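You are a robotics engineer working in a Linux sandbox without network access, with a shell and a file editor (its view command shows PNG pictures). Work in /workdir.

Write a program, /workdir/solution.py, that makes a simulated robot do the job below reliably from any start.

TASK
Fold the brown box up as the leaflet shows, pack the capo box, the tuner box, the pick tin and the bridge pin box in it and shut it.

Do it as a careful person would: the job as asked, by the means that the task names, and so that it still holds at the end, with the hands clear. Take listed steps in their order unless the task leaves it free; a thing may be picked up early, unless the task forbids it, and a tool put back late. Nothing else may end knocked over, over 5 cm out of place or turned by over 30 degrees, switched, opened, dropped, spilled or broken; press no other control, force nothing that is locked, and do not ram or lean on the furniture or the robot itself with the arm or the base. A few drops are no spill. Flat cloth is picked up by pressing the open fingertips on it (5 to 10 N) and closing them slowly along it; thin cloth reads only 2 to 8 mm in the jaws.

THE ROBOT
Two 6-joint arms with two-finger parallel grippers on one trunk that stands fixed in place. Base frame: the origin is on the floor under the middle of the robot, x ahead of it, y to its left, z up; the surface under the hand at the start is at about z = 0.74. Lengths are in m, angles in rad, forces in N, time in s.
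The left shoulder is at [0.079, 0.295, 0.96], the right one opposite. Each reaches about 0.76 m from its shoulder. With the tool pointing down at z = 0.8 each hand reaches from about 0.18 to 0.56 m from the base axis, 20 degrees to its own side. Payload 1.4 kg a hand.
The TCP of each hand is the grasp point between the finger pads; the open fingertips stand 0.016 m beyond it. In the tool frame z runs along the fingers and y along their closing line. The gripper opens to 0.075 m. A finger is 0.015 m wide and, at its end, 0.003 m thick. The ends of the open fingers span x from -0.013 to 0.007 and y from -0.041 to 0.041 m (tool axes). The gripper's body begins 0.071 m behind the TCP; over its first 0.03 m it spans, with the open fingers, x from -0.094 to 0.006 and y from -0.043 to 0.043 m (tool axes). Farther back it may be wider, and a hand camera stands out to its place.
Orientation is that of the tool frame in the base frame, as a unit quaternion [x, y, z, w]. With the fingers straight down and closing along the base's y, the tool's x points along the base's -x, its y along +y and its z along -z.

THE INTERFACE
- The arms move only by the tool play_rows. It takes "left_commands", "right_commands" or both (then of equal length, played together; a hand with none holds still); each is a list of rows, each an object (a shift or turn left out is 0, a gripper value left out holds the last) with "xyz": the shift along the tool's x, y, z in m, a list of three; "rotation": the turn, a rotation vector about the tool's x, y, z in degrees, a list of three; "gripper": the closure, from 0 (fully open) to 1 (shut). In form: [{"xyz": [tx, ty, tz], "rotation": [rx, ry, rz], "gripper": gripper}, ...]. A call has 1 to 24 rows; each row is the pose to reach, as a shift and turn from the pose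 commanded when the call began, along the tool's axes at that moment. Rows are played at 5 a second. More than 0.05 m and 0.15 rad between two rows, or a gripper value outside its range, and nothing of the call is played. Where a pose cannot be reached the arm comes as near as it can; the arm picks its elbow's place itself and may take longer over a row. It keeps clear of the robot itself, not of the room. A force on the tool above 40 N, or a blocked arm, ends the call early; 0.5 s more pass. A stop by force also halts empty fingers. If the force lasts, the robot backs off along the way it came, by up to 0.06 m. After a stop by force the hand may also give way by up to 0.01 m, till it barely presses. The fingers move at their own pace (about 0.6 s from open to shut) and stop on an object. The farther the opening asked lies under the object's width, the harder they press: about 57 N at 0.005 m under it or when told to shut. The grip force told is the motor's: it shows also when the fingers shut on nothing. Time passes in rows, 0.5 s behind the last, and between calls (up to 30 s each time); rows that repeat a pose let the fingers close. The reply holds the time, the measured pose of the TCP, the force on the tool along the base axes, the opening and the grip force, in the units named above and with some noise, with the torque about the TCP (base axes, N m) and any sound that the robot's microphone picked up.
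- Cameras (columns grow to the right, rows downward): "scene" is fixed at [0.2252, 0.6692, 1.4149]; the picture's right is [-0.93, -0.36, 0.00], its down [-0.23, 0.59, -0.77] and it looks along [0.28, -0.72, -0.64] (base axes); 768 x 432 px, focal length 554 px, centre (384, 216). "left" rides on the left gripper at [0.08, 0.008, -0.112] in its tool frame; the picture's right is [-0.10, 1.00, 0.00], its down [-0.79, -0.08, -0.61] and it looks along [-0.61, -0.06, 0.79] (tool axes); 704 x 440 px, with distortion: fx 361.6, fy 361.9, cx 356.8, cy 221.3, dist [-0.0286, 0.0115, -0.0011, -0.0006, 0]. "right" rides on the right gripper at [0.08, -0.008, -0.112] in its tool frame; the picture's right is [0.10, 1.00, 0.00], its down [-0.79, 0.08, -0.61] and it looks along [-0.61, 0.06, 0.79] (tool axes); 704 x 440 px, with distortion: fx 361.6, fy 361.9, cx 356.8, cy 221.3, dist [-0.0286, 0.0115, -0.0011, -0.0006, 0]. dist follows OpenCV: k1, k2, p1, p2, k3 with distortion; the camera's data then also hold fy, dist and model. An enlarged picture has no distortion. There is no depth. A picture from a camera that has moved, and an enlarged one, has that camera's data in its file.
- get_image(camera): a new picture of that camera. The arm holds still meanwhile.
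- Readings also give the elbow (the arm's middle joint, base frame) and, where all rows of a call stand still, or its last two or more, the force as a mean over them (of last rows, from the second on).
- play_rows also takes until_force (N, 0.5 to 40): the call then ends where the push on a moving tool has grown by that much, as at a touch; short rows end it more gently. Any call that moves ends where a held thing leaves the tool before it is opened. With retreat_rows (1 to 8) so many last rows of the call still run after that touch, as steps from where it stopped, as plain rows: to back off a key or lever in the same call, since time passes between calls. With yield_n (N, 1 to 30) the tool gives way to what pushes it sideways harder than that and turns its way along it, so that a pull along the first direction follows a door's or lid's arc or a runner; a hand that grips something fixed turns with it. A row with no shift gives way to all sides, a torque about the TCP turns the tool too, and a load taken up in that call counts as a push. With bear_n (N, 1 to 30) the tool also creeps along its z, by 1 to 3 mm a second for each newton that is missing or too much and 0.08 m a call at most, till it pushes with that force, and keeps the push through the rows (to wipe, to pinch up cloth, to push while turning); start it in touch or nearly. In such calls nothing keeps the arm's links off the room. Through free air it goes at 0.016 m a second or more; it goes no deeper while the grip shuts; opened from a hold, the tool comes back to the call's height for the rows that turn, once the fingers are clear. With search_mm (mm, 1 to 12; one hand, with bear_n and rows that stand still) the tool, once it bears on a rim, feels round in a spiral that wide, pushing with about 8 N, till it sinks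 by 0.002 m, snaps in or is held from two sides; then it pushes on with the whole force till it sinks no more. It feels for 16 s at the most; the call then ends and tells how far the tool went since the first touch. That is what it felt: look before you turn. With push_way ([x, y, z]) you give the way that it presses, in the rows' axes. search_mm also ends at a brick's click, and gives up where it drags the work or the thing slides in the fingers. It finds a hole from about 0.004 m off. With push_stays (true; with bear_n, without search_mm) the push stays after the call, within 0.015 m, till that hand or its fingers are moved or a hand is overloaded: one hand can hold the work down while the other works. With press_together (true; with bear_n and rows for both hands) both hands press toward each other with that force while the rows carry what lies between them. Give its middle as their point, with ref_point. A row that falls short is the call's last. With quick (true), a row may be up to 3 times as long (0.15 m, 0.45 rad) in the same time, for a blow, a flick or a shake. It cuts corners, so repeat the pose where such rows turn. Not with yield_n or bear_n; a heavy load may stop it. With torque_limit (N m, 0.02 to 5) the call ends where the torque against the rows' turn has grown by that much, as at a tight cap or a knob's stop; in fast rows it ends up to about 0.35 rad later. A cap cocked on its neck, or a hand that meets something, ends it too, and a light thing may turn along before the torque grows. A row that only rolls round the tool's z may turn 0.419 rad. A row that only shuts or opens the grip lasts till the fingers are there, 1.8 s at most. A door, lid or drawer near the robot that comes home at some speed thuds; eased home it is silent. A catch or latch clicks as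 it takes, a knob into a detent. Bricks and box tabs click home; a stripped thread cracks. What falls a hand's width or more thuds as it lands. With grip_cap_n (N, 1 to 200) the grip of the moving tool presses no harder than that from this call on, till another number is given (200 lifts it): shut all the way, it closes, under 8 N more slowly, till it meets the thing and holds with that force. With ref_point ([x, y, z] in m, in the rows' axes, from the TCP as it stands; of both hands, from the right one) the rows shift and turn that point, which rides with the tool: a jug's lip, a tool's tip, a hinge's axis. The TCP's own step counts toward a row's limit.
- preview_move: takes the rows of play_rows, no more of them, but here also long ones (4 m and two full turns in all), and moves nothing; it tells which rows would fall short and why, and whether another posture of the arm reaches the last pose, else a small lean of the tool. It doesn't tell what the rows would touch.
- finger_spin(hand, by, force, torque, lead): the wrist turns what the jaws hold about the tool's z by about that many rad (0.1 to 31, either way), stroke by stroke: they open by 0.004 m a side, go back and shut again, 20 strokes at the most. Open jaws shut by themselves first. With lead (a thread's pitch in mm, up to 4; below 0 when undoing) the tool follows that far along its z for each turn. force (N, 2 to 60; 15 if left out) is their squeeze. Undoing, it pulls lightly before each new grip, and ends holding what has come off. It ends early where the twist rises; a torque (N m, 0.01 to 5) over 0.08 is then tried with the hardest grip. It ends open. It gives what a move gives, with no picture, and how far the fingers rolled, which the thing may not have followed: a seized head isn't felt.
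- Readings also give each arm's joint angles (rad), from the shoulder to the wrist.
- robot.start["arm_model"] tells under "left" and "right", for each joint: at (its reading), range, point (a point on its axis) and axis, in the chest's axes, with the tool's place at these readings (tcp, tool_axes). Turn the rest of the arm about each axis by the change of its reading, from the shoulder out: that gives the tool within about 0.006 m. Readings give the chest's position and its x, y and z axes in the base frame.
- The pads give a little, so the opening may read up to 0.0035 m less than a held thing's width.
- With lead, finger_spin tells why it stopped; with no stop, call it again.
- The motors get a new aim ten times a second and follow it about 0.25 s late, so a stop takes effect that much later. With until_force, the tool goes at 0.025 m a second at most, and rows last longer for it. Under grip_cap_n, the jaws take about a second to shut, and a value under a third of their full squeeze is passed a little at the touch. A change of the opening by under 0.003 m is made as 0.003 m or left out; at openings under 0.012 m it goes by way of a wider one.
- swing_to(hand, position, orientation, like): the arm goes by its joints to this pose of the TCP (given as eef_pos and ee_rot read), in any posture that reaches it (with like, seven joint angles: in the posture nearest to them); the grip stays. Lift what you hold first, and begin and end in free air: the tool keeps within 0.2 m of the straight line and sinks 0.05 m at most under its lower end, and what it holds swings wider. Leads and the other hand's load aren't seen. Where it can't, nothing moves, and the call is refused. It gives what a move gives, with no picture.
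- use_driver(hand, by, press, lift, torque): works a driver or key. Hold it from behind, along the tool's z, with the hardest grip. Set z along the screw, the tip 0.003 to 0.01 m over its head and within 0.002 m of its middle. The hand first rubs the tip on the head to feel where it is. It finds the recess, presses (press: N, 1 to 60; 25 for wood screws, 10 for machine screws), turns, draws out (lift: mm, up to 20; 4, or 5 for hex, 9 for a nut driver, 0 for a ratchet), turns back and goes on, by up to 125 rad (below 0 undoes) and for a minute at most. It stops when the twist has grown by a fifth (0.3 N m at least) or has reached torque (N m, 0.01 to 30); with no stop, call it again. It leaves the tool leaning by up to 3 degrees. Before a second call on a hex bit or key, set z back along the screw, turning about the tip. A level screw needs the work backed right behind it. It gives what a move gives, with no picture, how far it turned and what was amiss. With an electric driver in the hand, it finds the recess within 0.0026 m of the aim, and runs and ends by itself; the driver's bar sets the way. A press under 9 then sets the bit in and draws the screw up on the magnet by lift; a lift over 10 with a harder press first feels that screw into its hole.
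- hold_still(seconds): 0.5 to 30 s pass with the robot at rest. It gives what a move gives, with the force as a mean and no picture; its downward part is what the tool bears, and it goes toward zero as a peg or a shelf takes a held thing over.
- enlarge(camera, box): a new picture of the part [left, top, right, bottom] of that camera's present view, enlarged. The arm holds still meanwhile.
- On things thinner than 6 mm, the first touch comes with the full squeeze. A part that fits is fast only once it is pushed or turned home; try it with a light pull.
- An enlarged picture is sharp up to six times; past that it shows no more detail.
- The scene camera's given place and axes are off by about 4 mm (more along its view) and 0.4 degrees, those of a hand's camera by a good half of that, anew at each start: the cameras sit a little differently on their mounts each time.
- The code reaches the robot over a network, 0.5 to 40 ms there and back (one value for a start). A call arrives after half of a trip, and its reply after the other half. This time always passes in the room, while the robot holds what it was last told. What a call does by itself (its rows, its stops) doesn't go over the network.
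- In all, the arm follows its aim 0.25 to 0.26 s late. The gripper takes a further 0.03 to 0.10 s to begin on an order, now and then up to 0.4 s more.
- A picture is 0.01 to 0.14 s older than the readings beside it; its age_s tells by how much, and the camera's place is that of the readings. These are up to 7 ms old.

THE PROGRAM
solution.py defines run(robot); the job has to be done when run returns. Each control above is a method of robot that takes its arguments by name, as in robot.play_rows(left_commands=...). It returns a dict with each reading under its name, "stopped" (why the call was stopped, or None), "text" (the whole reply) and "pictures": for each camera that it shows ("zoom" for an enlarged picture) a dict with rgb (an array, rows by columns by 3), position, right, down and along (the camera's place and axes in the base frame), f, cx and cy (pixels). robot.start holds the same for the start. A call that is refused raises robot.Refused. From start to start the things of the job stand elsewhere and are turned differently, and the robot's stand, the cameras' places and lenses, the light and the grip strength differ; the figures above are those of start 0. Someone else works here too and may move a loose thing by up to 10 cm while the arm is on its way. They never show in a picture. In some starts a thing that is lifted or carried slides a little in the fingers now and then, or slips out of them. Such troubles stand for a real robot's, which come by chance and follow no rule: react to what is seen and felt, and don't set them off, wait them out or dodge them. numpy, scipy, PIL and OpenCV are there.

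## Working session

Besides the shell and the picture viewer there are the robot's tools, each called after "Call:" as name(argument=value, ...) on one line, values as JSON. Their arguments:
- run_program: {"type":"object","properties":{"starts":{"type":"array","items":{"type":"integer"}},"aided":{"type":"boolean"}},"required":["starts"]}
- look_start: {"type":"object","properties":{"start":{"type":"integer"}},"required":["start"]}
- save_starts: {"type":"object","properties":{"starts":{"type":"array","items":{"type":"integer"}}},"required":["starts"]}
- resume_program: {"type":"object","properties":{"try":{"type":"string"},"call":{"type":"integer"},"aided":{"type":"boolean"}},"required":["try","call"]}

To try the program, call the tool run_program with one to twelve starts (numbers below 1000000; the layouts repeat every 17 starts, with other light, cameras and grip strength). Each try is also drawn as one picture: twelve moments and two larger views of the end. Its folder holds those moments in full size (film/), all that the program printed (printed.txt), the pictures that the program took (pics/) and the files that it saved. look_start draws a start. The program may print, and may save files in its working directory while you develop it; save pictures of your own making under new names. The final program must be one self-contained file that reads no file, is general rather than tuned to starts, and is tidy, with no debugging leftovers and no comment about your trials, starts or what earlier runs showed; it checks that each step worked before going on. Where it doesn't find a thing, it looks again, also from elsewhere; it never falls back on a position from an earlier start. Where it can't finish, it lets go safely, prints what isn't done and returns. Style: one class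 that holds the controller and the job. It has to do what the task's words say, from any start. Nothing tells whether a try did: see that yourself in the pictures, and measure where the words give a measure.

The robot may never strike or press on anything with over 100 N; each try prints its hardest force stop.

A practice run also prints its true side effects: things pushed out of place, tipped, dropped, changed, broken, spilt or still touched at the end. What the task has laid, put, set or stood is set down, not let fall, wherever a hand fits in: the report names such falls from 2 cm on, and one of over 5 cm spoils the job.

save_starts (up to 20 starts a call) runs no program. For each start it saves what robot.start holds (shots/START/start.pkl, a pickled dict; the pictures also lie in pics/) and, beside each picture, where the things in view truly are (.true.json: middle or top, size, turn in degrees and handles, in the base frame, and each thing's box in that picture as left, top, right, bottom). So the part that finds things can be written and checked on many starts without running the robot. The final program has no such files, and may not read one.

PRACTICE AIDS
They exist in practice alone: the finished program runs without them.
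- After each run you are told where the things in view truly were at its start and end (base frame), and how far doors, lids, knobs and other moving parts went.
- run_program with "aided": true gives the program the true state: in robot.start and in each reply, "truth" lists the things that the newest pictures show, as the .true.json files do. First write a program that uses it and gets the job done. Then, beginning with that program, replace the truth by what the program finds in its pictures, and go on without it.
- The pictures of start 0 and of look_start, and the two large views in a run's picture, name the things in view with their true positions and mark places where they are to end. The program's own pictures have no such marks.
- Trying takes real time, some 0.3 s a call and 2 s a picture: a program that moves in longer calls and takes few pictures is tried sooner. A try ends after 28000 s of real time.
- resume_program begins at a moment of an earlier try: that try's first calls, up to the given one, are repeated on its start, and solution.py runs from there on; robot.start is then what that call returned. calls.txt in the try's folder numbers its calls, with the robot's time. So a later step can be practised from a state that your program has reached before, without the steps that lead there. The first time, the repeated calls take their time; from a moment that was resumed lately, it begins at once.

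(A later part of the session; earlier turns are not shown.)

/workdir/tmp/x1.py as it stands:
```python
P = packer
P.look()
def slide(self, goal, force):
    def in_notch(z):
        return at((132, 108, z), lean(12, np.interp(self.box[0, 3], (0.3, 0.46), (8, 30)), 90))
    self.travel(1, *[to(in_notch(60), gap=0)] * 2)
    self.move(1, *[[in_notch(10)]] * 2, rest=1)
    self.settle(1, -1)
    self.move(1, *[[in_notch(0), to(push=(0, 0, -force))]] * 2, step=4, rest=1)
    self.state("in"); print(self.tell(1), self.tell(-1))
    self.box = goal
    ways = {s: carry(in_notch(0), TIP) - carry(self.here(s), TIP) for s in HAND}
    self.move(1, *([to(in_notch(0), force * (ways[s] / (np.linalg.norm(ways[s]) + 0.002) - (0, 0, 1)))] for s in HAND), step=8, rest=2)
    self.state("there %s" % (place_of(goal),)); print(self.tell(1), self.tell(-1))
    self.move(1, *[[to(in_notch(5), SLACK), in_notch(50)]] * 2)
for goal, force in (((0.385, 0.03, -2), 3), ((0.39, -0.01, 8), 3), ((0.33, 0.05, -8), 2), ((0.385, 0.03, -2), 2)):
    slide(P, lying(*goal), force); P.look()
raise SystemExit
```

```bash
cd /workdir && ls && wc -l fin/*.py && cat fin/opts.py && cat tools/build.sh && cat fin/1geo.py
```

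```text
__pycache__
fin
pics
runs
shots
solution.py
src
start0
tmp
tools
  481 fin/1geo.py
   99 fin/2poses.py
  739 fin/3class.py
  120 fin/9dev.py
    1 fin/opts.py
 1440 total
STOP, STOP_AT, TRACE, SNAP, WATCH, PATCH = (), 2, (), False, (), open("/workdir/tmp/x1.py").read()
#!/bin/sh
# build.sh [dev]: the final program, or with the development wrapper
cd /workdir; cat fin/1geo.py fin/2poses.py fin/3class.py > solution.py
for f in "$@"; do cat fin/$f.py >> solution.py; done
python3 -m py_compile solution.py
"""Folds the brown mailer box as its leaflet shows, packs the four small things into it and shuts it.

The arms are first calibrated on the flat blank. After every step both hand cameras look at the box,
and a model of its fifteen panels is fitted to the pictures; that tells where the box is and what is
left to do.

Box frame: u runs from the front wall to the lid, v to the left, z up from the table. Spots on the box
are given in mm, poses in m, folds in degrees. Moves are written for the left hand (s = 1) and are
mirrored for the right one (s = -1).
"""
from contextlib import suppress

import cv2
import numpy as np
from scipy.ndimage import map_coordinates
from scipy.optimize import least_squares
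from scipy.spatial.transform import Rotation

# ---------------------------------------------------------------------------------------- the robot
HAND = {1: "left", -1: "right"}
TABLE = 0.74
TOUCH = TABLE + 0.0016  # where a fingertip seems to be that presses lightly on the blank
DOWN = np.diag([-1.0, 1.0, -1.0])
MIRROR = np.diag([1.0, -1.0, 1.0, 1.0])
LIMITS = np.array([(-2.583, 3.019), (-1.536, 2.059), (0.035, 3.054), (-1.536, 1.536), (0.035, 3.107), (-2.059, 2.059)])
# The soft joints: stiffness (N m/rad), friction and sag (a fixed part and a part per N m), play and flex (per N m).
GAIN = np.array([80.0, 80, 80, 10, 10, 10])
STICK = np.radians([(0.26, 0.33, 0.75, 0.57, 0.55, 0.62), (0, 0.09, 0, 0.3, 0.9, 0)])
SAG = np.radians([(0.05, 0.15, -0.08, -0.1, 0.05, 0.05), (0, -0.03, 0, 0, -0.4, 0)])
PLAY = np.radians([0.17, 0.06, 0.02, 0.05, 0.04, 0.03])
FLEX = np.radians([0, 0.1, 0.05, 0.5, 0.4, 0])
MASSES = ((1.47, (0, 0, 0.13)), (0.98, (0.12, 0, 0.05)), (0.47, (0.03, 0, -0.05)), (0.4, (0, 0, 0)), (0.7, (-0.04, 0, -0.09)))
OPEN = 75
TIP = np.array([0.0005, 0, 0.015])
CORNER = np.array([0.006, 0, 0.015])
SLACK = (0, 0, 0)
# A finger from tip to root (mm): the tool's z, the x of its far edge, its thickness.
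FINGER = np.array([(15, -5, 2.5), (-12, -29, 6), (-33, -52, 14), (-44, -72, 20), (-52, -94, 24), (-62, -94, 24)])
# Capsules round an arm (mm): link, both ends, radius, and whether it rides on the fingers.
SHELL = ((4, (3, 1, 12), (0, 12, -52), 8, 1), (4, (-3, 1, 12), (-88, 12, -52), 8, 1), (4, (2, 12, -62), (-90, 12, -62), 14, 1),
         (4, (-44, -22, -80), (-44, 22, -80), 26, 0), (4, (-44, 0, -95), (-44, 0, -170), 32, 0),
         (4, (-44, 0, -123), (80, 0, -121), 9, 0), (4, (86, 0, -119), (88, 0, -122), 22, 0),
         (2, (-8, 0, 0), (9, 0, -60), 46, 0), (2, (6, 0, -50), (68, 0, -77), 37, 0), (1, (0, 0, 60), (250, 0, 62), 42, 0))
# Views for the calibration: the spot looked at (mm from the middle of the work place) and the hand's lean.
CALIBRATION = ((0, 20, 8, 8, 20), (40, 0, 45, 12, 0), (0, 0, 25, 10, -45), (-40, 30, 5, 30, 0), (-20, 20, 15, 35, 85),
               (40, 20, 6, 12, 115), (0, 0, 32, -3, 85), (60, 30, 38, 20, 45))

# ------------------------------------------------------------------------------------------ the box
HALF = 1.4  # half the card's thickness; the creases lie at that depth
# Panel: its parent, a point and the axis of their crease, its outline on the flat blank (left half, or left one of a pair).
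PANELS = {
    "floor": (None, None, None, [(-69.1, 0), (-69.1, 86.5), (69, 86.5), (69, 0)]),
    "front": ("floor", (-69.1, 0), (0, 1), [(-69.1, 0), (-69.1, 86.6), (-114.1, 86.6), (-114.1, 0)]),
    "top": ("front", (-114.1, 0), (0, 1), [(-114.1, 0), (-114.1, 82.6), (-120.9, 82.6), (-120.9, 0)]),
    "inner": ("top", (-120.9, 0), (0, 1), [(-120.9, 0), (-120.9, 82.6), (-162.3, 79.7), (-162.3, 64.5), (-165.2, 63),
                                           (-165.2, 31), (-162.3, 29), (-162.3, 0)]),
    "back": ("floor", (69, 0), (0, -1), [(69, 0), (69, 85.2), (114, 85.2), (114, 0)]),
    "lid": ("back", (114, 0), (0, -1), [(114, 0), (114, 81.8), (240, 81.8), (240, 0)]),
    "tuck": ("lid", (240, 0), (0, -1), [(240, 0), (240, 76.1), (276, 63.8), (276, 0)]),
    "side": ("floor", (0, 86.5), (1, 0), [(-65.7, 86.5), (-65.7, 130), (65.7, 130), (65.7, 86.5)]),
    "fear": ("side", (-65.7, 0), (0, 1), [(-65.7, 88.7), (-123.3, 88.7), (-123.3, 118.2), (-103.5, 128.1), (-65.7, 128.1)]),
    "bear": ("side", (65.7, 0), (0, -1), [(65.7, 88.7), (117.1, 88.7), (117.1, 118.2), (97.3, 128.1), (65.7, 128.1)]),
    "wing": ("lid", (0, 81.8), (1, 0), [(119.7, 81.8), (121.4, 87.5), (126, 94.1), (134.3, 101.9), (145.7, 109.7),
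                                        (159.2, 116.9), (219.2, 116.9), (233, 81.8)]),
}
PARTS = [(name, s) for name, panel in PANELS.items() for s in ((1, -1) if panel[3][0][1] else (0,))]
CREASES = PARTS[1:]
# Least and greatest x, y and yaw at which the arms work best on the flat blank, and on the tray's lid.
STATIONS = (((0.375, -0.04, -4), (0.405, 0.04, 4)), ((0.376, -0.03, -1), (0.384, 0.03, 1)))
# Thing: its size, the direction of its hue against the mat's (degrees) and the least strength of that hue, its row in the box.
ROWS = FORE, AFT = -26, 23
THINGS = {"capo box": ((72, 36, 18), 0, 0.32, FORE), "tuner box": ((62, 40, 18), 115, 0.28, AFT),
          "pick tin": ((55, 40, 16), 287, 0.5, AFT), "bridge pin box": ((50, 36, 16), 217, 0.2, FORE)}


# ----------------------------------------------------------------------------------------- geometry
def turn(vector):
    return cv2.Rodrigues(np.array(vector, float))[0]


def rot(axis, deg):
    return turn(np.radians(deg) * np.eye(3)["xyz".index(axis)])


def rotvec(r):
    return Rotation.from_matrix(r).as_rotvec()


def pose(p=(0, 0, 0), r=np.eye(3)):
    t = np.eye(4)
    t[:3, :3], t[:3, 3] = r, p
    return t


def inv(t):
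    return pose(-t[:3, :3].T @ t[:3, 3], t[:3, :3].T)


def carry(t, points):
    return np.asarray(points, float) @ t[:3, :3].T + t[:3, 3]


def nudged(t, step):
    return t @ pose(step[:3], turn(step[3:6]))


def between(a, b):
    """Shift and turn from one pose to another, along the first one's axes."""
    d = inv(a) @ b
    return np.r_[d[:3, 3], rotvec(d[:3, :3])]


def blend(a, b, share):
    return nudged(a, share * between(a, b))


def lying(x, y, yaw):
    return pose((x, y, TABLE), rot("z", yaw))


def place_of(t):
    return np.array([t[0, 3], t[1, 3], np.degrees(np.arctan2(t[1, 0], t[0, 0]))])


def mirrored(s, t):
    return MIRROR @ t @ MIRROR if s < 0 else t


def lean(side=0, front=0, spin=0):
    """Axes of a left hand that leans to its own side and to the front; spin 90 turns its camera to its own side."""
    return rot("y", -front) @ rot("x", -side) @ rot("z", -spin) @ DOWN


def at(spot, axes, point=TIP):
    """The tool pose with these axes that puts a point of the tool on a spot (mm)."""
    return pose(np.array(spot) / 1000 - axes @ point, axes)


def moved(t, u=0, v=0, z=0):
    return pose(np.array([u, v, z]) / 1000) @ t


def drawn_back(t, mm):
    return t @ pose((0, 0, -mm / 1000))


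def viewing(spot, axes, mm):
    """The tool pose with these axes whose camera sees a spot from that far, clear of the fingers."""
    return at(spot, axes, (0.08, 0.008, -0.112) + rot("y", -22)[:, 2] * mm / 1000)


def to(goal=None, push=None, gap=None):
    """A way point: pose, push (N, then N m) and opening (mm); what is left out stays as it was."""
    return goal, push, gap


def links(s, q):
    """Frames of upper arm, forearm, wrist, palm and tool for an arm's six joint angles."""
    d = np.degrees(q)
    upper = pose((0.06, 0.3 * s, 0.96), rot("z", -s * d[0])) @ pose((0.02, 0, 0), rot("y", d[1]))
    fore = upper @ pose((0, 0, 0.264), rot("y", d[2] - 90))
    wrist = fore @ pose((0.245, 0, 0.06), rot("y", d[3] - 90))
    palm = wrist @ pose((0, 0, -0.074), rot("x", s * (d[4] - 90)))
    return upper, fore, wrist, palm, palm @ pose(r=rot("z", s * d[5])) @ pose((-0.044, 0, -0.1663), DOWN)


def corrected(s, q, errors):
    """The tool's pose for joint angles, given the errors of the joints and of the shoulder's place."""
    return pose(errors[12:]) @ links(s, q + errors[:6])[-1]


def joints_for(s, t):
    """Joint angles for a tool pose, and their least margin (rad) to a limit; below 0 it is out of reach."""
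    w = carry(t, (-0.044, 0, -0.1663)) - (0.06, 0.3 * s, 0.96)
    bearing = np.arctan2(w[1], w[0])
    m = rot("z", -np.degrees(bearing)) @ t[:3, :3] @ DOWN
    pitch, yaw, roll = np.arctan2(m[0, 2], m[2, 2]), -np.arcsin(np.clip(m[1, 2], -1, 1)), np.arctan2(m[1, 0], m[1, 1])
    x, z = np.hypot(w[0], w[1]) - 0.02 + 0.074 * np.sin(pitch), w[2] + 0.074 * np.cos(pitch)
    a, b, span = 0.264, np.hypot(0.245, 0.06), np.hypot(x, z)
    bend = np.arccos(np.clip((span ** 2 - a * a - b * b) / (2 * a * b), -1, 1))
    shoulder = np.arctan2(x, z) - np.arctan2(b * np.sin(bend), a + b * np.cos(bend))
    elbow = bend + np.arctan2(0.06, 0.245)
    q = np.array([-s * bearing, shoulder, elbow, pitch + np.pi - shoulder - elbow, np.pi / 2 + s * yaw, s * roll])
    return q, min((q - LIMITS[:, 0]).min(), (LIMITS[:, 1] - q).min(), 5 * (a + b - 0.012 - span))


def within(s, q):
    """The tool pose at these joint angles, cut to what the arm can take."""
    return links(s, np.clip(q, LIMITS[:, 0] + (0.01, 0.01, 0.55, 0.01, 0.05, 0.01), LIMITS[:, 1] - 0.01))[-1]


def torques(s, q, push=np.zeros(6)):
    """Joint torques of the arm's own weight, and those that make a force and moment at the fingertips."""
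    frames = upper, fore, wrist, palm, tool = links(s, q)
    points = np.array([(0.06, 0.3 * s, 0.96), upper[:3, 3], fore[:3, 3], wrist[:3, 3], palm[:3, 3], palm[:3, 3]])
    axes = np.array([(0, 0, -s), upper[:3, 1], upper[:3, 1], upper[:3, 1], s * palm[:3, 0], s * palm[:3, 2]])
    weight = np.zeros(6)
    for i, (frame, (mass, middle)) in enumerate(zip(frames, MASSES)):
        arm = carry(frame, middle) - points
        weight[:i + 2] -= 9.81 * mass * (axes[:, 0] * arm[:, 1] - axes[:, 1] * arm[:, 0])[:i + 2]
    return weight, np.cross(axes, carry(tool, TIP) - points) @ push[:3] + axes @ push[3:]


def finger_points(gap, which=(1, -1)):
    """Points along the fingers' edges, in the tool frame."""
    z = np.r_[np.arange(15, -33, -1.0), np.arange(-33, -63, -3.0)]
    far, thick = (np.interp(-z, -FINGER[:, 0], FINGER[:, k]) for k in (1, 2))
    return np.vstack([np.column_stack([x + 0 * z, side * (gap / 2 + depth), z])
                      for side in which for x in (6, far, (6 + far) / 2) for depth in (0 * z, thick)]) / 1000


def hand_points(gap):
    """Points on the fingers, the gripper's body and the camera."""
    body = [(x, y, -75) for x in range(-94, 7, 20) for y in (-43, 0, 43)]
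    camera = [(x, y, -112 + z) for x in (30, 65, 105) for y in (-22, 22) for z in (-20, 8)]
    return np.vstack([finger_points(gap)[::4], np.array(body + camera) / 1000])


def shell(s, q, gap):
    """Ends and radii of the capsules round an arm."""
    frames = links(s, q)
    parts = [(carry(frames[link], (np.array([a, b]) + (0, rides * gap / 2, 0)) * (1, side, 1) / 1000), radius / 1000)
             for link, a, b, radius, rides in SHELL for side in (1, -1)[:1 + rides]]
    return np.array([part[0] for part in parts]), np.array([part[1] for part in parts])


def folded(name, folds):
    """Carries the flat blank's points of a (left) panel to their place at these folds."""
    parent, point, axis, _ = PANELS[name]
    if parent is None:
        return np.eye(4)
    p, r = np.array([*point, HALF]) / 1000, turn(np.radians(folds.get(name, 0)) * np.array([*axis, 0]))
    return folded(parent, folds) @ pose(p - r @ p, r)


def outline(name):
    points = np.array(PANELS[name][3], float)
    return points if points[0, 1] else np.vstack([points[1:-1], points[-2:0:-1] * (1, -1)])


def inside(polygon, points):
    a, b, x, y = polygon, np.roll(polygon, -1, 0), points[:, :1], points[:, 1:2]
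    edge = a[:, 0] + (y - a[:, 1]) * (b[:, 0] - a[:, 0]) / (b[:, 1] - a[:, 1] + 1e-12)
    return (((a[:, 1] > y) != (b[:, 1] > y)) & (x < edge)).sum(1) % 2 == 1


def standoff(name, folds, points):
    """How far (mm) the nearest of these points stands off a panel's outer face."""
    local = carry(inv(folded(name, folds)), points) * 1000
    return -local[inside(outline(name), local), 2].max(initial=-99)


def against(name, folds, spot, axes, gap=0.0, finger=0, clear=0.0):
    """The tool pose with a fingertip over a spot of a panel, and that finger just touching the panel's outer face."""
    frame = folded(name, folds)
    t = frame @ at((*spot, 0), frame[:3, :3].T @ axes, TIP + (0, finger * (gap / 2 + 1) / 1000, 0))
    off = standoff(name, folds, carry(t, finger_points(gap, (finger,) if finger else (1, -1))))
    return moved(t, *frame[:3, 2] * (min(off, 0) - clear))


def inward(name, folds):
    """The way (box frame) in which a push folds a panel further."""
    return folded(name, folds)[:3, 2]


def panel_frames(box, folds):
    """Frames of all panels, from the box's pose and the angles of its creases."""
    sides = {s: {name: angle for (name, side), angle in folds.items() if side in (0, s)} for s in (1, 0, -1)}
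    return [box @ (MIRROR if s < 0 else np.eye(4)) @ folded(name, sides[s]) for name, s in PARTS]


def rim(name):
    """Points round a panel's edge (m) and the outward directions there."""
    corners, points, ways = outline(name), [], []
    for a, b in zip(corners, np.roll(corners, -1, 0)):
        length = np.linalg.norm(b - a)
        way = np.array([a[1] - b[1], b[0] - a[0]]) / length
        way *= -1 if inside(corners, ((a + b) / 2 + 0.2 * way)[None])[0] else 1
        for share in np.arange(2.5, length - 2, 4) / length:
            points.append((*(a + share * (b - a)), HALF))
            ways.append((*way, 0))
    return np.array(points) / 1000, np.array(ways)


OUTLINES = [outline(name) for name, _ in PARTS]
CORNERS = [np.column_stack([corners, np.full(len(corners), HALF)]) / 1000 for corners in OUTLINES]
RIMS = [rim(name) for name, _ in PARTS]


# ----------------------------------------------------------------------------------------- pictures
def camera_pose(picture):
    u, _, v = np.linalg.svd(np.column_stack([picture[axis] for axis in ("right", "down", "along")]))
    return pose(picture["position"], u @ v)


def pixels(view, points):
    local = carry(inv(view["pose"]), points)
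    return local[..., :2] / np.maximum(local[..., 2:], 0.01) * view["focal"] + view["centre"]


def rays(view, spots):
    return np.column_stack([(spots - view["centre"]) / view["focal"], np.ones(len(spots))]) @ view["pose"][:3, :3].T


def sample(image, spots):
    return map_coordinates(image, [spots[..., 1], spots[..., 0]], order=1)


def fill(mask, spots, value=1):
    cv2.fillPoly(mask, [np.round(np.clip(spots, -4000, 4000) * 8).astype(np.int32)], value, shift=3)


def hull(spots):
    return cv2.convexHull(spots.astype(np.float32))[:, 0]


def view_of(picture, where):
    """A picture without distortion, its colours told against the green mat's, and how like card each pixel is."""
    focal, centre = np.array([picture["f"], picture.get("fy") or picture["f"]]), np.array([picture["cx"], picture["cy"]])
    rgb = np.asarray(picture["rgb"], np.float32)
    if picture.get("dist") is not None:
        rgb = cv2.undistort(rgb, np.vstack([np.column_stack([np.diag(focal), centre]), (0, 0, 1)]), np.array(picture["dist"]))
    rgb = cv2.GaussianBlur(rgb, (0, 0), 0.8) + 4
    hue, light = np.log(rgb[..., ::2] / rgb[..., 1:2]), rgb.mean(2)
    mat = (hue.mean(2) < -0.075) & (hue.mean(2) > -0.2) & (abs(hue[..., 0] + 0.08) < 0.13) & (light > 60)
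    hue -= np.median(hue[mat], 0) if mat.sum() > 2000 else (-0.1, -0.12)
    depth = np.clip((hue - (0.24, -0.12)) @ (0.16, -0.26) / 0.093, 0, 1)
    off = np.linalg.norm(hue - (0.24, -0.12) - depth[..., None] * (0.16, -0.26), axis=2)
    card = np.clip((0.12 - off) / 0.05, -1, 1) * (light > 38)
    bare = (np.linalg.norm(hue, axis=2) < 0.1) & (light > 0.4 * np.median(light))
    other = cv2.morphologyEx(np.float32(~bare & (card < 0)), cv2.MORPH_OPEN, np.ones((5, 5)))
    return dict(pose=where, focal=focal, centre=centre, hue=hue, light=light, card=np.float32(card), bare=np.float32(bare),
                other=other, free=np.ones_like(light))


def cluttered(views, points):
    """Which points may lie in something other than the box: one picture shows such a thing there, and none the bare mat."""
    bare, other = (np.any([sample(view[kind], pixels(view, points)) > 0.5 for view in views], 0) for kind in ("bare", "other"))
    return other & ~bare


def hits(frames, origin, ways):
    """How far along each ray every panel is met."""
    found = np.full((len(frames), len(ways)), np.inf)
    for k, (frame, corners) in enumerate(zip(frames, OUTLINES)):
        start, way = carry(inv(frame), origin) * 1000, ways @ frame[:3, :3] * 1000
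        far = (HALF - start[2]) / (way[:, 2] + 1e-9)
        met = (far > 0) & inside(corners + 0.4 * np.sign(corners - corners.mean(0)), start + far[:, None] * way)
        found[k, met] = far[met]
    return found


def covered(views, frames):
    """How well the panels' shadows in the pictures cover the card and nothing else."""
    corners, total = [carry(frame, points) for frame, points in zip(frames, CORNERS)], 0
    for view in views:
        card = view["card"][::2, ::2]
        mask = np.zeros(card.shape, np.uint8)
        for spots in np.split(pixels(view, np.vstack(corners)) / 2, np.cumsum([len(c) for c in corners])[:-1]):
            fill(mask, spots)
        total += cv2.sumElems(cv2.multiply(card, mask, dtype=cv2.CV_32F))[0]
    return total


def contour(view, frames, reach):
    """The model's outline in a picture: panel and place of each point, its normal, and where card ends near it (else nan)."""
    owner = np.concatenate([np.full(len(points), k) for k, (points, _) in enumerate(RIMS)])
    local, ways = (np.vstack(part) for part in zip(*RIMS))
    axes, origins = np.array(frames)[owner, :3, :3], np.array(frames)[owner, :3, 3]

    def seen(points):
        return pixels(view, np.einsum("nij,nj->ni", axes, points) + origins)
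    middle = seen(local)
    along = seen(local + np.cross(ways, (0, 0, 0.001))) - middle
    normal = along[:, ::-1] * (1, -1) / np.linalg.norm(along, axis=1)[:, None]
    normal *= np.sign(((seen(local + 0.001 * ways) - middle) * normal).sum(1))[:, None]
    local[:, 2] += np.sign(((seen(local + (0, 0, 0.001)) - middle) * normal).sum(1)) * HALF / 1000
    spots = seen(local)
    keep = np.all([sample(view["free"], spots + d * normal) > 0.99 for d in (-4, 0, 4)], 0)
    for d in (1.5, 4):
        keep &= np.isinf(hits(frames, view["pose"][:3, 3], rays(view, spots + d * normal)).min(0))
    owner, local, spots, normal = owner[keep], local[keep], spots[keep], normal[keep]
    steps = np.arange(-reach - 3, reach + 3.1, 0.5)
    line = spots[:, None] + steps[:, None] * normal[:, None]
    red, card, steps = sample(view["hue"][..., 0], line), sample(view["card"], line), steps[6:-6]
    drop = (red[:, 4:-8] - red[:, 8:-4]) * (card[:, :-12] > -0.5) * (card[:, 12:] < 0)
    best = np.argmax(drop * np.exp(-0.5 * (steps / reach) ** 2), 1)
    near = np.maximum(drop, 0) ** 2 * (abs(steps - steps[best, None]) < 1.6)
    shift = np.where(near.max(1, initial=0) > 0.07 ** 2, near @ steps / (near.sum(1) + 1e-9), np.nan)
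    return owner, local, normal, spots + shift[:, None] * normal


def misses(view, frames, marks):
    """How far (pixels) the model's outline points lie off the edges that were found for them."""
    owner, local, normal, found = marks
    frames = np.array(frames)[owner]
    return ((pixels(view, np.einsum("nij,nj->ni", frames[:, :3, :3], local) + frames[:, :3, 3]) - found) * normal).sum(1)


def fitted(model, start, spread, reaches):
    """Fits the numbers of a model (they give views and panel frames) to the edges.

    Gives the numbers, their inverse covariance in units of the spread, and each panel's share of outline found."""
    x = np.zeros(len(start))
    for reach in reaches:
        views, frames = model(start + x * spread)
        marks = [contour(view, frames, reach) for view in views]

        def errors(numbers):
            views, frames = model(start + numbers * spread)
            return np.concatenate([misses(view, frames, mark) for view, mark in zip(views, marks)])
        error = errors(x)
        found = np.isfinite(error)
        slope = np.column_stack([errors(x + 0.01 * e) - error for e in np.eye(len(x))])[found] / 0.01
        error, step = error[found], np.zeros(len(x))
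        for _ in range(6):
            weight = 1 / (max(0.6, reach / 5) ** 2 + (error + slope @ step) ** 2) / 2
            sureness = (slope.T * weight) @ slope + np.eye(len(x))
            step = -np.linalg.solve(sureness, slope.T @ (weight * error) + x)
        x += step
    owner, good = np.concatenate([mark[0] for mark in marks]), abs(np.nan_to_num(errors(x), nan=9)) < 1.5
    return start + x * spread, sureness, [np.bincount(owner, share, len(PARTS)) for share in (good, None)]


def find_blank(view):
    """Where the flat blank lies by one picture: x, y, yaw, and the share of it that is seen to match."""
    cell, best = 0.004, (0.4, 0, 0, -1)
    x, y = np.meshgrid(np.arange(-0.15, 1.0, cell), np.arange(-0.65, 0.65, cell), indexing="ij")
    table = sample(view["card"], pixels(view, np.dstack([x, y, np.full_like(x, TABLE + 0.003)])))
    for yaw in np.arange(-44, 45, 2):
        shape = np.zeros((161, 161), np.uint8)
        for frame, corners in zip(panel_frames(lying(0, 0, yaw), {}), CORNERS):
            fill(shape, carry(frame, corners)[:, 1::-1] / cell + 80)
        score = cv2.matchTemplate(table, 2 * shape.astype(np.float32) - cv2.dilate(shape, np.ones((13, 13))), cv2.TM_CCORR)
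        i, j = np.unravel_index(score.argmax(), score.shape)
        if score[i, j] / shape.sum() > best[3]:
            best = (x[i + 80, 0], y[0, j + 80], yaw, score[i, j] / shape.sum())
    return best


def searched(score, start, steps, ranges):
    """The numbers that score best: each is tried over its range, if it has one, and in ever finer steps."""
    best, top = np.array(start, float), score(start)
    for fineness in (1, 1, 0.4, 0.4, 0.15):
        for k, step in enumerate(steps):
            for values in (ranges[k] * (fineness == 1), best[k] + fineness * step * np.array([-2, -1, 1, 2] if step else [])):
                for value in values:
                    trial = np.r_[best[:k], value, best[k + 1:]]
                    gain = score(trial) - top
                    if gain > 0:
                        best, top = trial, top + gain
    return best


def block(place, size):
    return carry(place, [np.multiply(size, (x, y, z)) / 1000 for x in (-0.5, 0.5) for y in (-0.5, 0.5) for z in (0, 1)])


def find_thing(view, name):
    """The patch of a picture that is most like a thing: its misfit (mm), its pose, and its size as it lies."""
    (length, width, height), shade, strength, _ = THINGS[name]
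    colour = view["hue"] @ (1, 1j) * np.exp(-1j * np.radians(shade))
    mask = (colour.real > strength) & (abs(colour.imag) < 0.36 * colour.real) & (view["light"] > 12) & (view["free"] > 0)
    mask = cv2.morphologyEx(cv2.morphologyEx(np.uint8(mask), cv2.MORPH_CLOSE, np.ones((3, 3))), cv2.MORPH_OPEN, np.ones((2, 2)), anchor=(0, 0))
    ways = np.array([(np.cos(a), np.sin(a)) for a in np.linspace(0, 2 * np.pi, 32, endpoint=False)]).T
    eye, best = view["pose"][:3, 3], (np.inf, None, None)
    for patch in cv2.findContours(mask, cv2.RETR_EXTERNAL, cv2.CHAIN_APPROX_SIMPLE)[0]:
        spots = hull(patch[:, 0])
        ray = rays(view, (spots.min(0) + spots.max(0))[None] / 2)[0]
        far = (TABLE + 0.01 - eye[2]) / ray[2]
        middle, mm = eye + far * ray, 1000 * far / view["focal"][0]
        if not (far > 0 and 0.1 < middle[0] < 0.8 and abs(middle[1]) < 0.6 and 400 < cv2.contourArea(spots) * mm ** 2 < 6000):
            continue
        for size, doubt in (((length, width, height), 0), ((length, height, width), 0.6)):
            def errors(x):
                over = (spots @ ways).max(0) - (pixels(view, block(lying(*x), size)) @ ways).max(0)
                return (over - np.clip(over.mean(), -1, 2)) * mm
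            for yaw in (0, 60, 120):
                fit = least_squares(errors, (*middle[:2], yaw), x_scale=(0.001, 0.001, 2), method="lm", max_nfev=60)
                best = min(best, (doubt + np.sqrt(np.mean(fit.fun ** 2)), lying(*fit.x), size), key=lambda match: match[0])
    return best
```

```bash
cd /workdir && cat fin/2poses.py && cat fin/9dev.py
```

```text
# -------------------------------------------------------------- the left hand's poses on the box (mm)
def on_floor(z, v=22):
    """A fingertip on the floor."""
    return at((0, v, z), lean(31, 10))


def on_blank_edge(tilt, out=0, up=0):
    """A pad on the edge of the flat blank, which is tipped up about the far side's crease."""
    v, z = (216.5 + out) * rot("z", tilt)[:2, 0]
    return at((-20, v - 86.5, z + up), lean(6 - tilt / 4, 3 + 0.4 * tilt), CORNER + (0, OPEN / 2000, 0))


def on_side(angle, force):
    """The outer finger under a side wall, folding it."""
    gap, folds = np.interp(angle, (30, 70), (24, 13)), {"side": angle}
    t = against("side", folds, (0, 118), lean(np.interp(angle, (15, 90, 140, 160), (52, 35, 30, 22)), 12), gap, 1)
    return to(moved(t, z=max(0, 6 - 1000 * carry(t, TIP + (0, gap / 2000, 0))[2])), force * inward("side", folds), gap)


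def on_ear(name, angle, force=0, clear=0, up=0):
    """The shut fingers on an ear of the upright side wall."""
    folds = {"side": 86, name: angle}
    u, leaning, spins = (105, (8, 19), (0, 50, 60)) if name == "bear" else (-105, (6, 10), (105, 75, 60))
    t = against(name, folds, (u, 112), lean(*leaning, np.interp(angle, (0, 90, 150), spins)), clear=clear)
    return to(moved(t, z=up), force * inward(name, folds), 0)


def beside_wall(angle, force=0, clear=0, up=0):
    """The shut fingers on the outside of the upright side wall."""
    t = against("side", {"side": angle}, (0, 112), lean(8, 15), clear=clear)
    return to(moved(t, z=up), force * inward("side", {"side": angle}), 0)


def side_grip():
    return folded("side", {"side": 89}) @ at((40, 108.5, HALF), rot("x", -90) @ lean(0, 21))


def inner_grip(front=0, top=0, inner=0):
    return folded("inner", {"front": front, "top": top, "inner": inner}) @ at((-142, 46, HALF), rot("y", -90) @ lean(22, 0, 90))


def profile(front, top, inner, high, low):
    """Outer points (u, z): that high on the front wall, its top's two corners, that far along the inner wall."""
    folds = {"front": front, "top": top, "inner": inner}
    spots = (("front", -69.1 - high), ("front", -114.1), ("top", -120.9), ("inner", -120.9 - low))
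    return np.array([1000 * carry(folded(name, folds), (u / 1000, 0, 0))[::2] for name, u in spots])


def jaws(point, tilt, gap, push=SLACK):
    """Jaws across the front wall, the rear fingertip at a point (u, z)."""
    return to(at((point[0], 42, point[1]), rot("y", -tilt) @ lean(18, 0, 90), TIP + (0, gap / 2000, 0)), push, gap)


def raising(front, force=0, clear=0):
    """The shut fingers under the front wall."""
    points, (across, along) = profile(front, 2, 57, 36, 0), rot("z", 27).T[:2, :2]
    tip = points[0] + across * (((points[:3] - points[0]) @ across - (2.5, 3.5, 4)).min() - clear)
    return jaws(tip + max(0, 8 - tip[1]) * along / along[1], 27, 0, force * rot("y", -min(35, 90 - front))[:, 0])


def rolling(front, top, inner, tilt, loose, push=SLACK, clear=0):
    """One finger before the front wall and one on the inner wall."""
    points, total = profile(front, top, inner, 0, 30), front + top + inner
    across, wall, face = (rot("z", angle)[:2, 0] for angle in (tilt, 90 - front, 90 - total))
    tip = points[3] - face * (clear + 2.5 * max(0, np.sin(np.radians(total - tilt))))
    return jaws(tip, tilt, max(0, (tip - points[0]) @ wall / (across @ wall) + loose), push)


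def front_grip():
    return at((-65.7, 55, 22), lean(30, -2, 90))


def lid_grip(name, folds, spot, side=42, off=0):
    """Jaws across the lid or one of its flaps, coming from the side."""
    return folded(name, folds) @ at((*spot, HALF + off), rot("y", 90) @ lean(side, 0, 90))


def under_lid(back, lid, force=0):
    """The lower finger under the lid's wing, raising the back wall."""
    folds, share = {"back": back, "lid": lid}, np.clip((back + lid - 15) / 70, 0, 1)
    axes = blend(pose(r=lean(52, 18)), pose(r=lean(42, 0, 90)), share)[:3, :3]
    return to(against("wing", folds, (165 + 23 * share, 100), axes, 32, 1), force * inward("wing", folds), 32)


def straddling(back, lid):
    """Open jaws with one finger behind the back wall and the other on the lid."""
    folds, points = {"back": back, "lid": lid}, finger_points(OPEN, (-1,))
    poses = [against("back", folds, (105, 0), lean(57, 0, spin), OPEN, 1) for spin in range(0, 90, 2)]
    return poses[max(0, np.argmax([standoff("lid", folds, carry(t, points)) < 0 for t in poses]) - 1)]


def on_tuck(lid, tuck, clear=0):
    return against("tuck", {"back": 90, "lid": lid, "tuck": tuck}, (265, 0), lean(22, 35, 90), clear=clear)


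def on_lid(lid, clear=0):
    return against("lid", {"back": 90, "lid": lid}, (226, 0), lean(22, 20, 90), clear=clear)


# ================================================================================ development wrapper
import glob, pickle, time as _time, traceback
exec(open("/workdir/fin/opts.py").read())
NAMES = {"left side": ("side", 1), "right side": ("side", -1), "left front ear": ("fear", 1), "right front ear": ("fear", -1),
         "left back ear": ("bear", 1), "right back ear": ("bear", -1), "front wall": ("front", 0), "wall top": ("top", 0),
         "inner wall": ("inner", 0), "back wall": ("back", 0), "lid": ("lid", 0), "left lid wing": ("wing", 1), "right lid wing": ("wing", -1),
         "lid flap": ("tuck", 0)}


def short(c):
    return {1: "L", -1: "R", 0: ""}[c[1]] + c[0]


class Dev(BoxPacker):
    calls, trace, truths = 0, False, {}

    def call(self, control, **arguments):
        self.calls += 1
        reply = super().call(control, **arguments)
        for line in reply["text"].split("\n"):
            if "heard" in line or "short by" in line: print("   >> call %d t=%.1f" % (self.calls, reply["time"]), line[:150])
        if reply["stopped"]: print("   >> call %d t=%.1f stopped:" % (self.calls, reply["time"]), reply["stopped"][:110])
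        return reply

    def truth(self):
        out = {}
        for t in self.last.get("truth") or []:
            n = t["name"]
            if n == "brown box": out["box"] = np.array([*t["centre"], (t["yaw"] + 90 + 90) % 180 - 90, t["tilt"]])
            elif n.startswith("brown box") and "now" in t: out[NAMES.get(n[10:], (n[10:], 0))] = t["now"]
            elif n in THINGS: out[n] = np.array([*t["centre"], t["yaw"], t["tilt"]])
        return out

    def state(self, label=""):
        T = self.truth()
        b = T.get("box")
        print(label, "c%d t=%.0f" % (self.calls, self.last["time"]), "" if b is None else "box %.0f %.0f z%.0f yaw %.0f tilt %.0f" % (*(1000 * b[:3]), *b[3:]),
              " ".join("%s=%.0f" % (short(c), T[c]) for c in T if isinstance(c, tuple) and abs(T[c]) > 1.5 and (not WATCH or c[0] in WATCH)))

    def tell(self, s):
        t = self.local(s, self.tool(s))
        return "%s tip %s err %s gap %.1f" % (HAND[s][0], (carry(t, TIP) * 1000).round(0), ((carry(t, TIP) - carry(self.here(s), TIP)) * 1000).round(0), self.opening(s))

    def move(self, s, mine, others=(), **options):
        super().move(s, mine, others, **options)
        if self.trace:
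            line = traceback.extract_stack()[-2]
            self.state("  %s:%d" % (line.name, line.lineno))
            print("        ", self.tell(1), "|", self.tell(-1))
            if SNAP and line.name != "travel": self.zoom()

    def zoom(self, w=300):
        c = self.scene
        d = carry(self.box, (0.02, 0, 0.03)) - c["position"]; z = d @ c["along"]
        x, y = c["cx"] + c["f"] * (d @ c["right"]) / z, c["cy"] + c["f"] * (d @ c["down"]) / z
        x, y = np.clip(x, w / 2, 768 - w / 2), np.clip(y, w * .28, 432 - w * .28)
        self.calls += 1
        self.robot.enlarge(camera="scene", box=[int(x - w / 2), int(y - w * .28), int(x + w / 2), int(y + w * .28)])

    def calibrate(self):
        t0 = _time.process_time()
        super().calibrate()
        print("calibrated t=%.0f cpu %.1f" % (self.last["time"], _time.process_time() - t0), "box", (place_of(self.box) * (1000, 1000, 1)).round(1))
        for s in HAND:
            e = self.errors[s]
            print("  ", HAND[s], np.degrees(e[:6]).round(1), (1000 * e[6:9]).round(1), np.degrees(e[9:12]).round(2), (1000 * e[12:]).round(1))

    def look(self):
        keep = {k: v for k, v in vars(self).items() if k not in ("robot", "views", "last", "trace")}
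        keep["last"] = {k: v for k, v in self.last.items() if k != "pictures"}
        pickle.dump(keep, open("state_%d_%.2f.pkl" % (self.calls, self.last["time"]), "wb"))
        resume, t0 = self.calls, _time.process_time()
        super().look()
        T = self.truth()
        text = " ".join("%s=%.0f%s" % (short(c), self.folds[c], "(%.0f)" % T[c] if c in T and abs(T[c] - self.folds[c]) > 3 else "")
                        for c in CREASES if abs(self.folds[c]) > 3 or abs(T.get(c, 0)) > 3)
        p = place_of(self.box) * (1000, 1000, 1)
        off = "" if "box" not in T else " off %.0f %.0f %.0f" % tuple(p - T["box"][[0, 1, 3]] * (1000, 1000, 1))
        print("look[%d] t=%.0f cpu %.1f box %.0f %.0f %.1f%s %s" % (resume, self.last["time"], _time.process_time() - t0, *p, off, text))

    def attempt(self, name, step, *arguments):
        if STOP and name.startswith(STOP) and self.tries.get(name, 1) >= STOP_AT: raise SystemExit("stop before " + name)
        print("== %s %s" % (name, arguments))
        self.trace = any(name.startswith(t) for t in TRACE)
        result = super().attempt(name, step, *arguments)
        self.trace = False
        return result

    def run(self):
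        if self.robot.start["time"] < 0.5:
            self.scene = {k: v for k, v in self.robot.start["pictures"]["scene"].items() if k != "rgb"}
            return super().run()
        try:
            self.work()
            print("The box is folded, packed and shut.")
        except RuntimeError as trouble:
            print("Gave up:", trouble)


def run(robot):
    np.set_printoptions(suppress=True, linewidth=200)
    if robot.start["time"] < 0.5:
        packer = Dev(robot)
    else:
        for f in sorted(glob.glob("/workdir/runs/*/state_*_%.2f.pkl" % robot.start["time"]), reverse=True):
            keep = pickle.load(open(f, "rb"))
            if np.allclose(keep["last"]["left_joint angles"], robot.start["left_joint angles"], atol=0.004): break
        else:
            return print("no state for", robot.start["time"])
        packer = Dev.__new__(Dev)
        vars(packer).update(keep, robot=robot, views=[])
        packer.last = {**keep["last"], **robot.start}
    try:
        exec(PATCH, {**globals(), "packer": packer, "robot": robot})
        packer.run()
    except SystemExit as e:
        print(e)
    packer.state("end")
```

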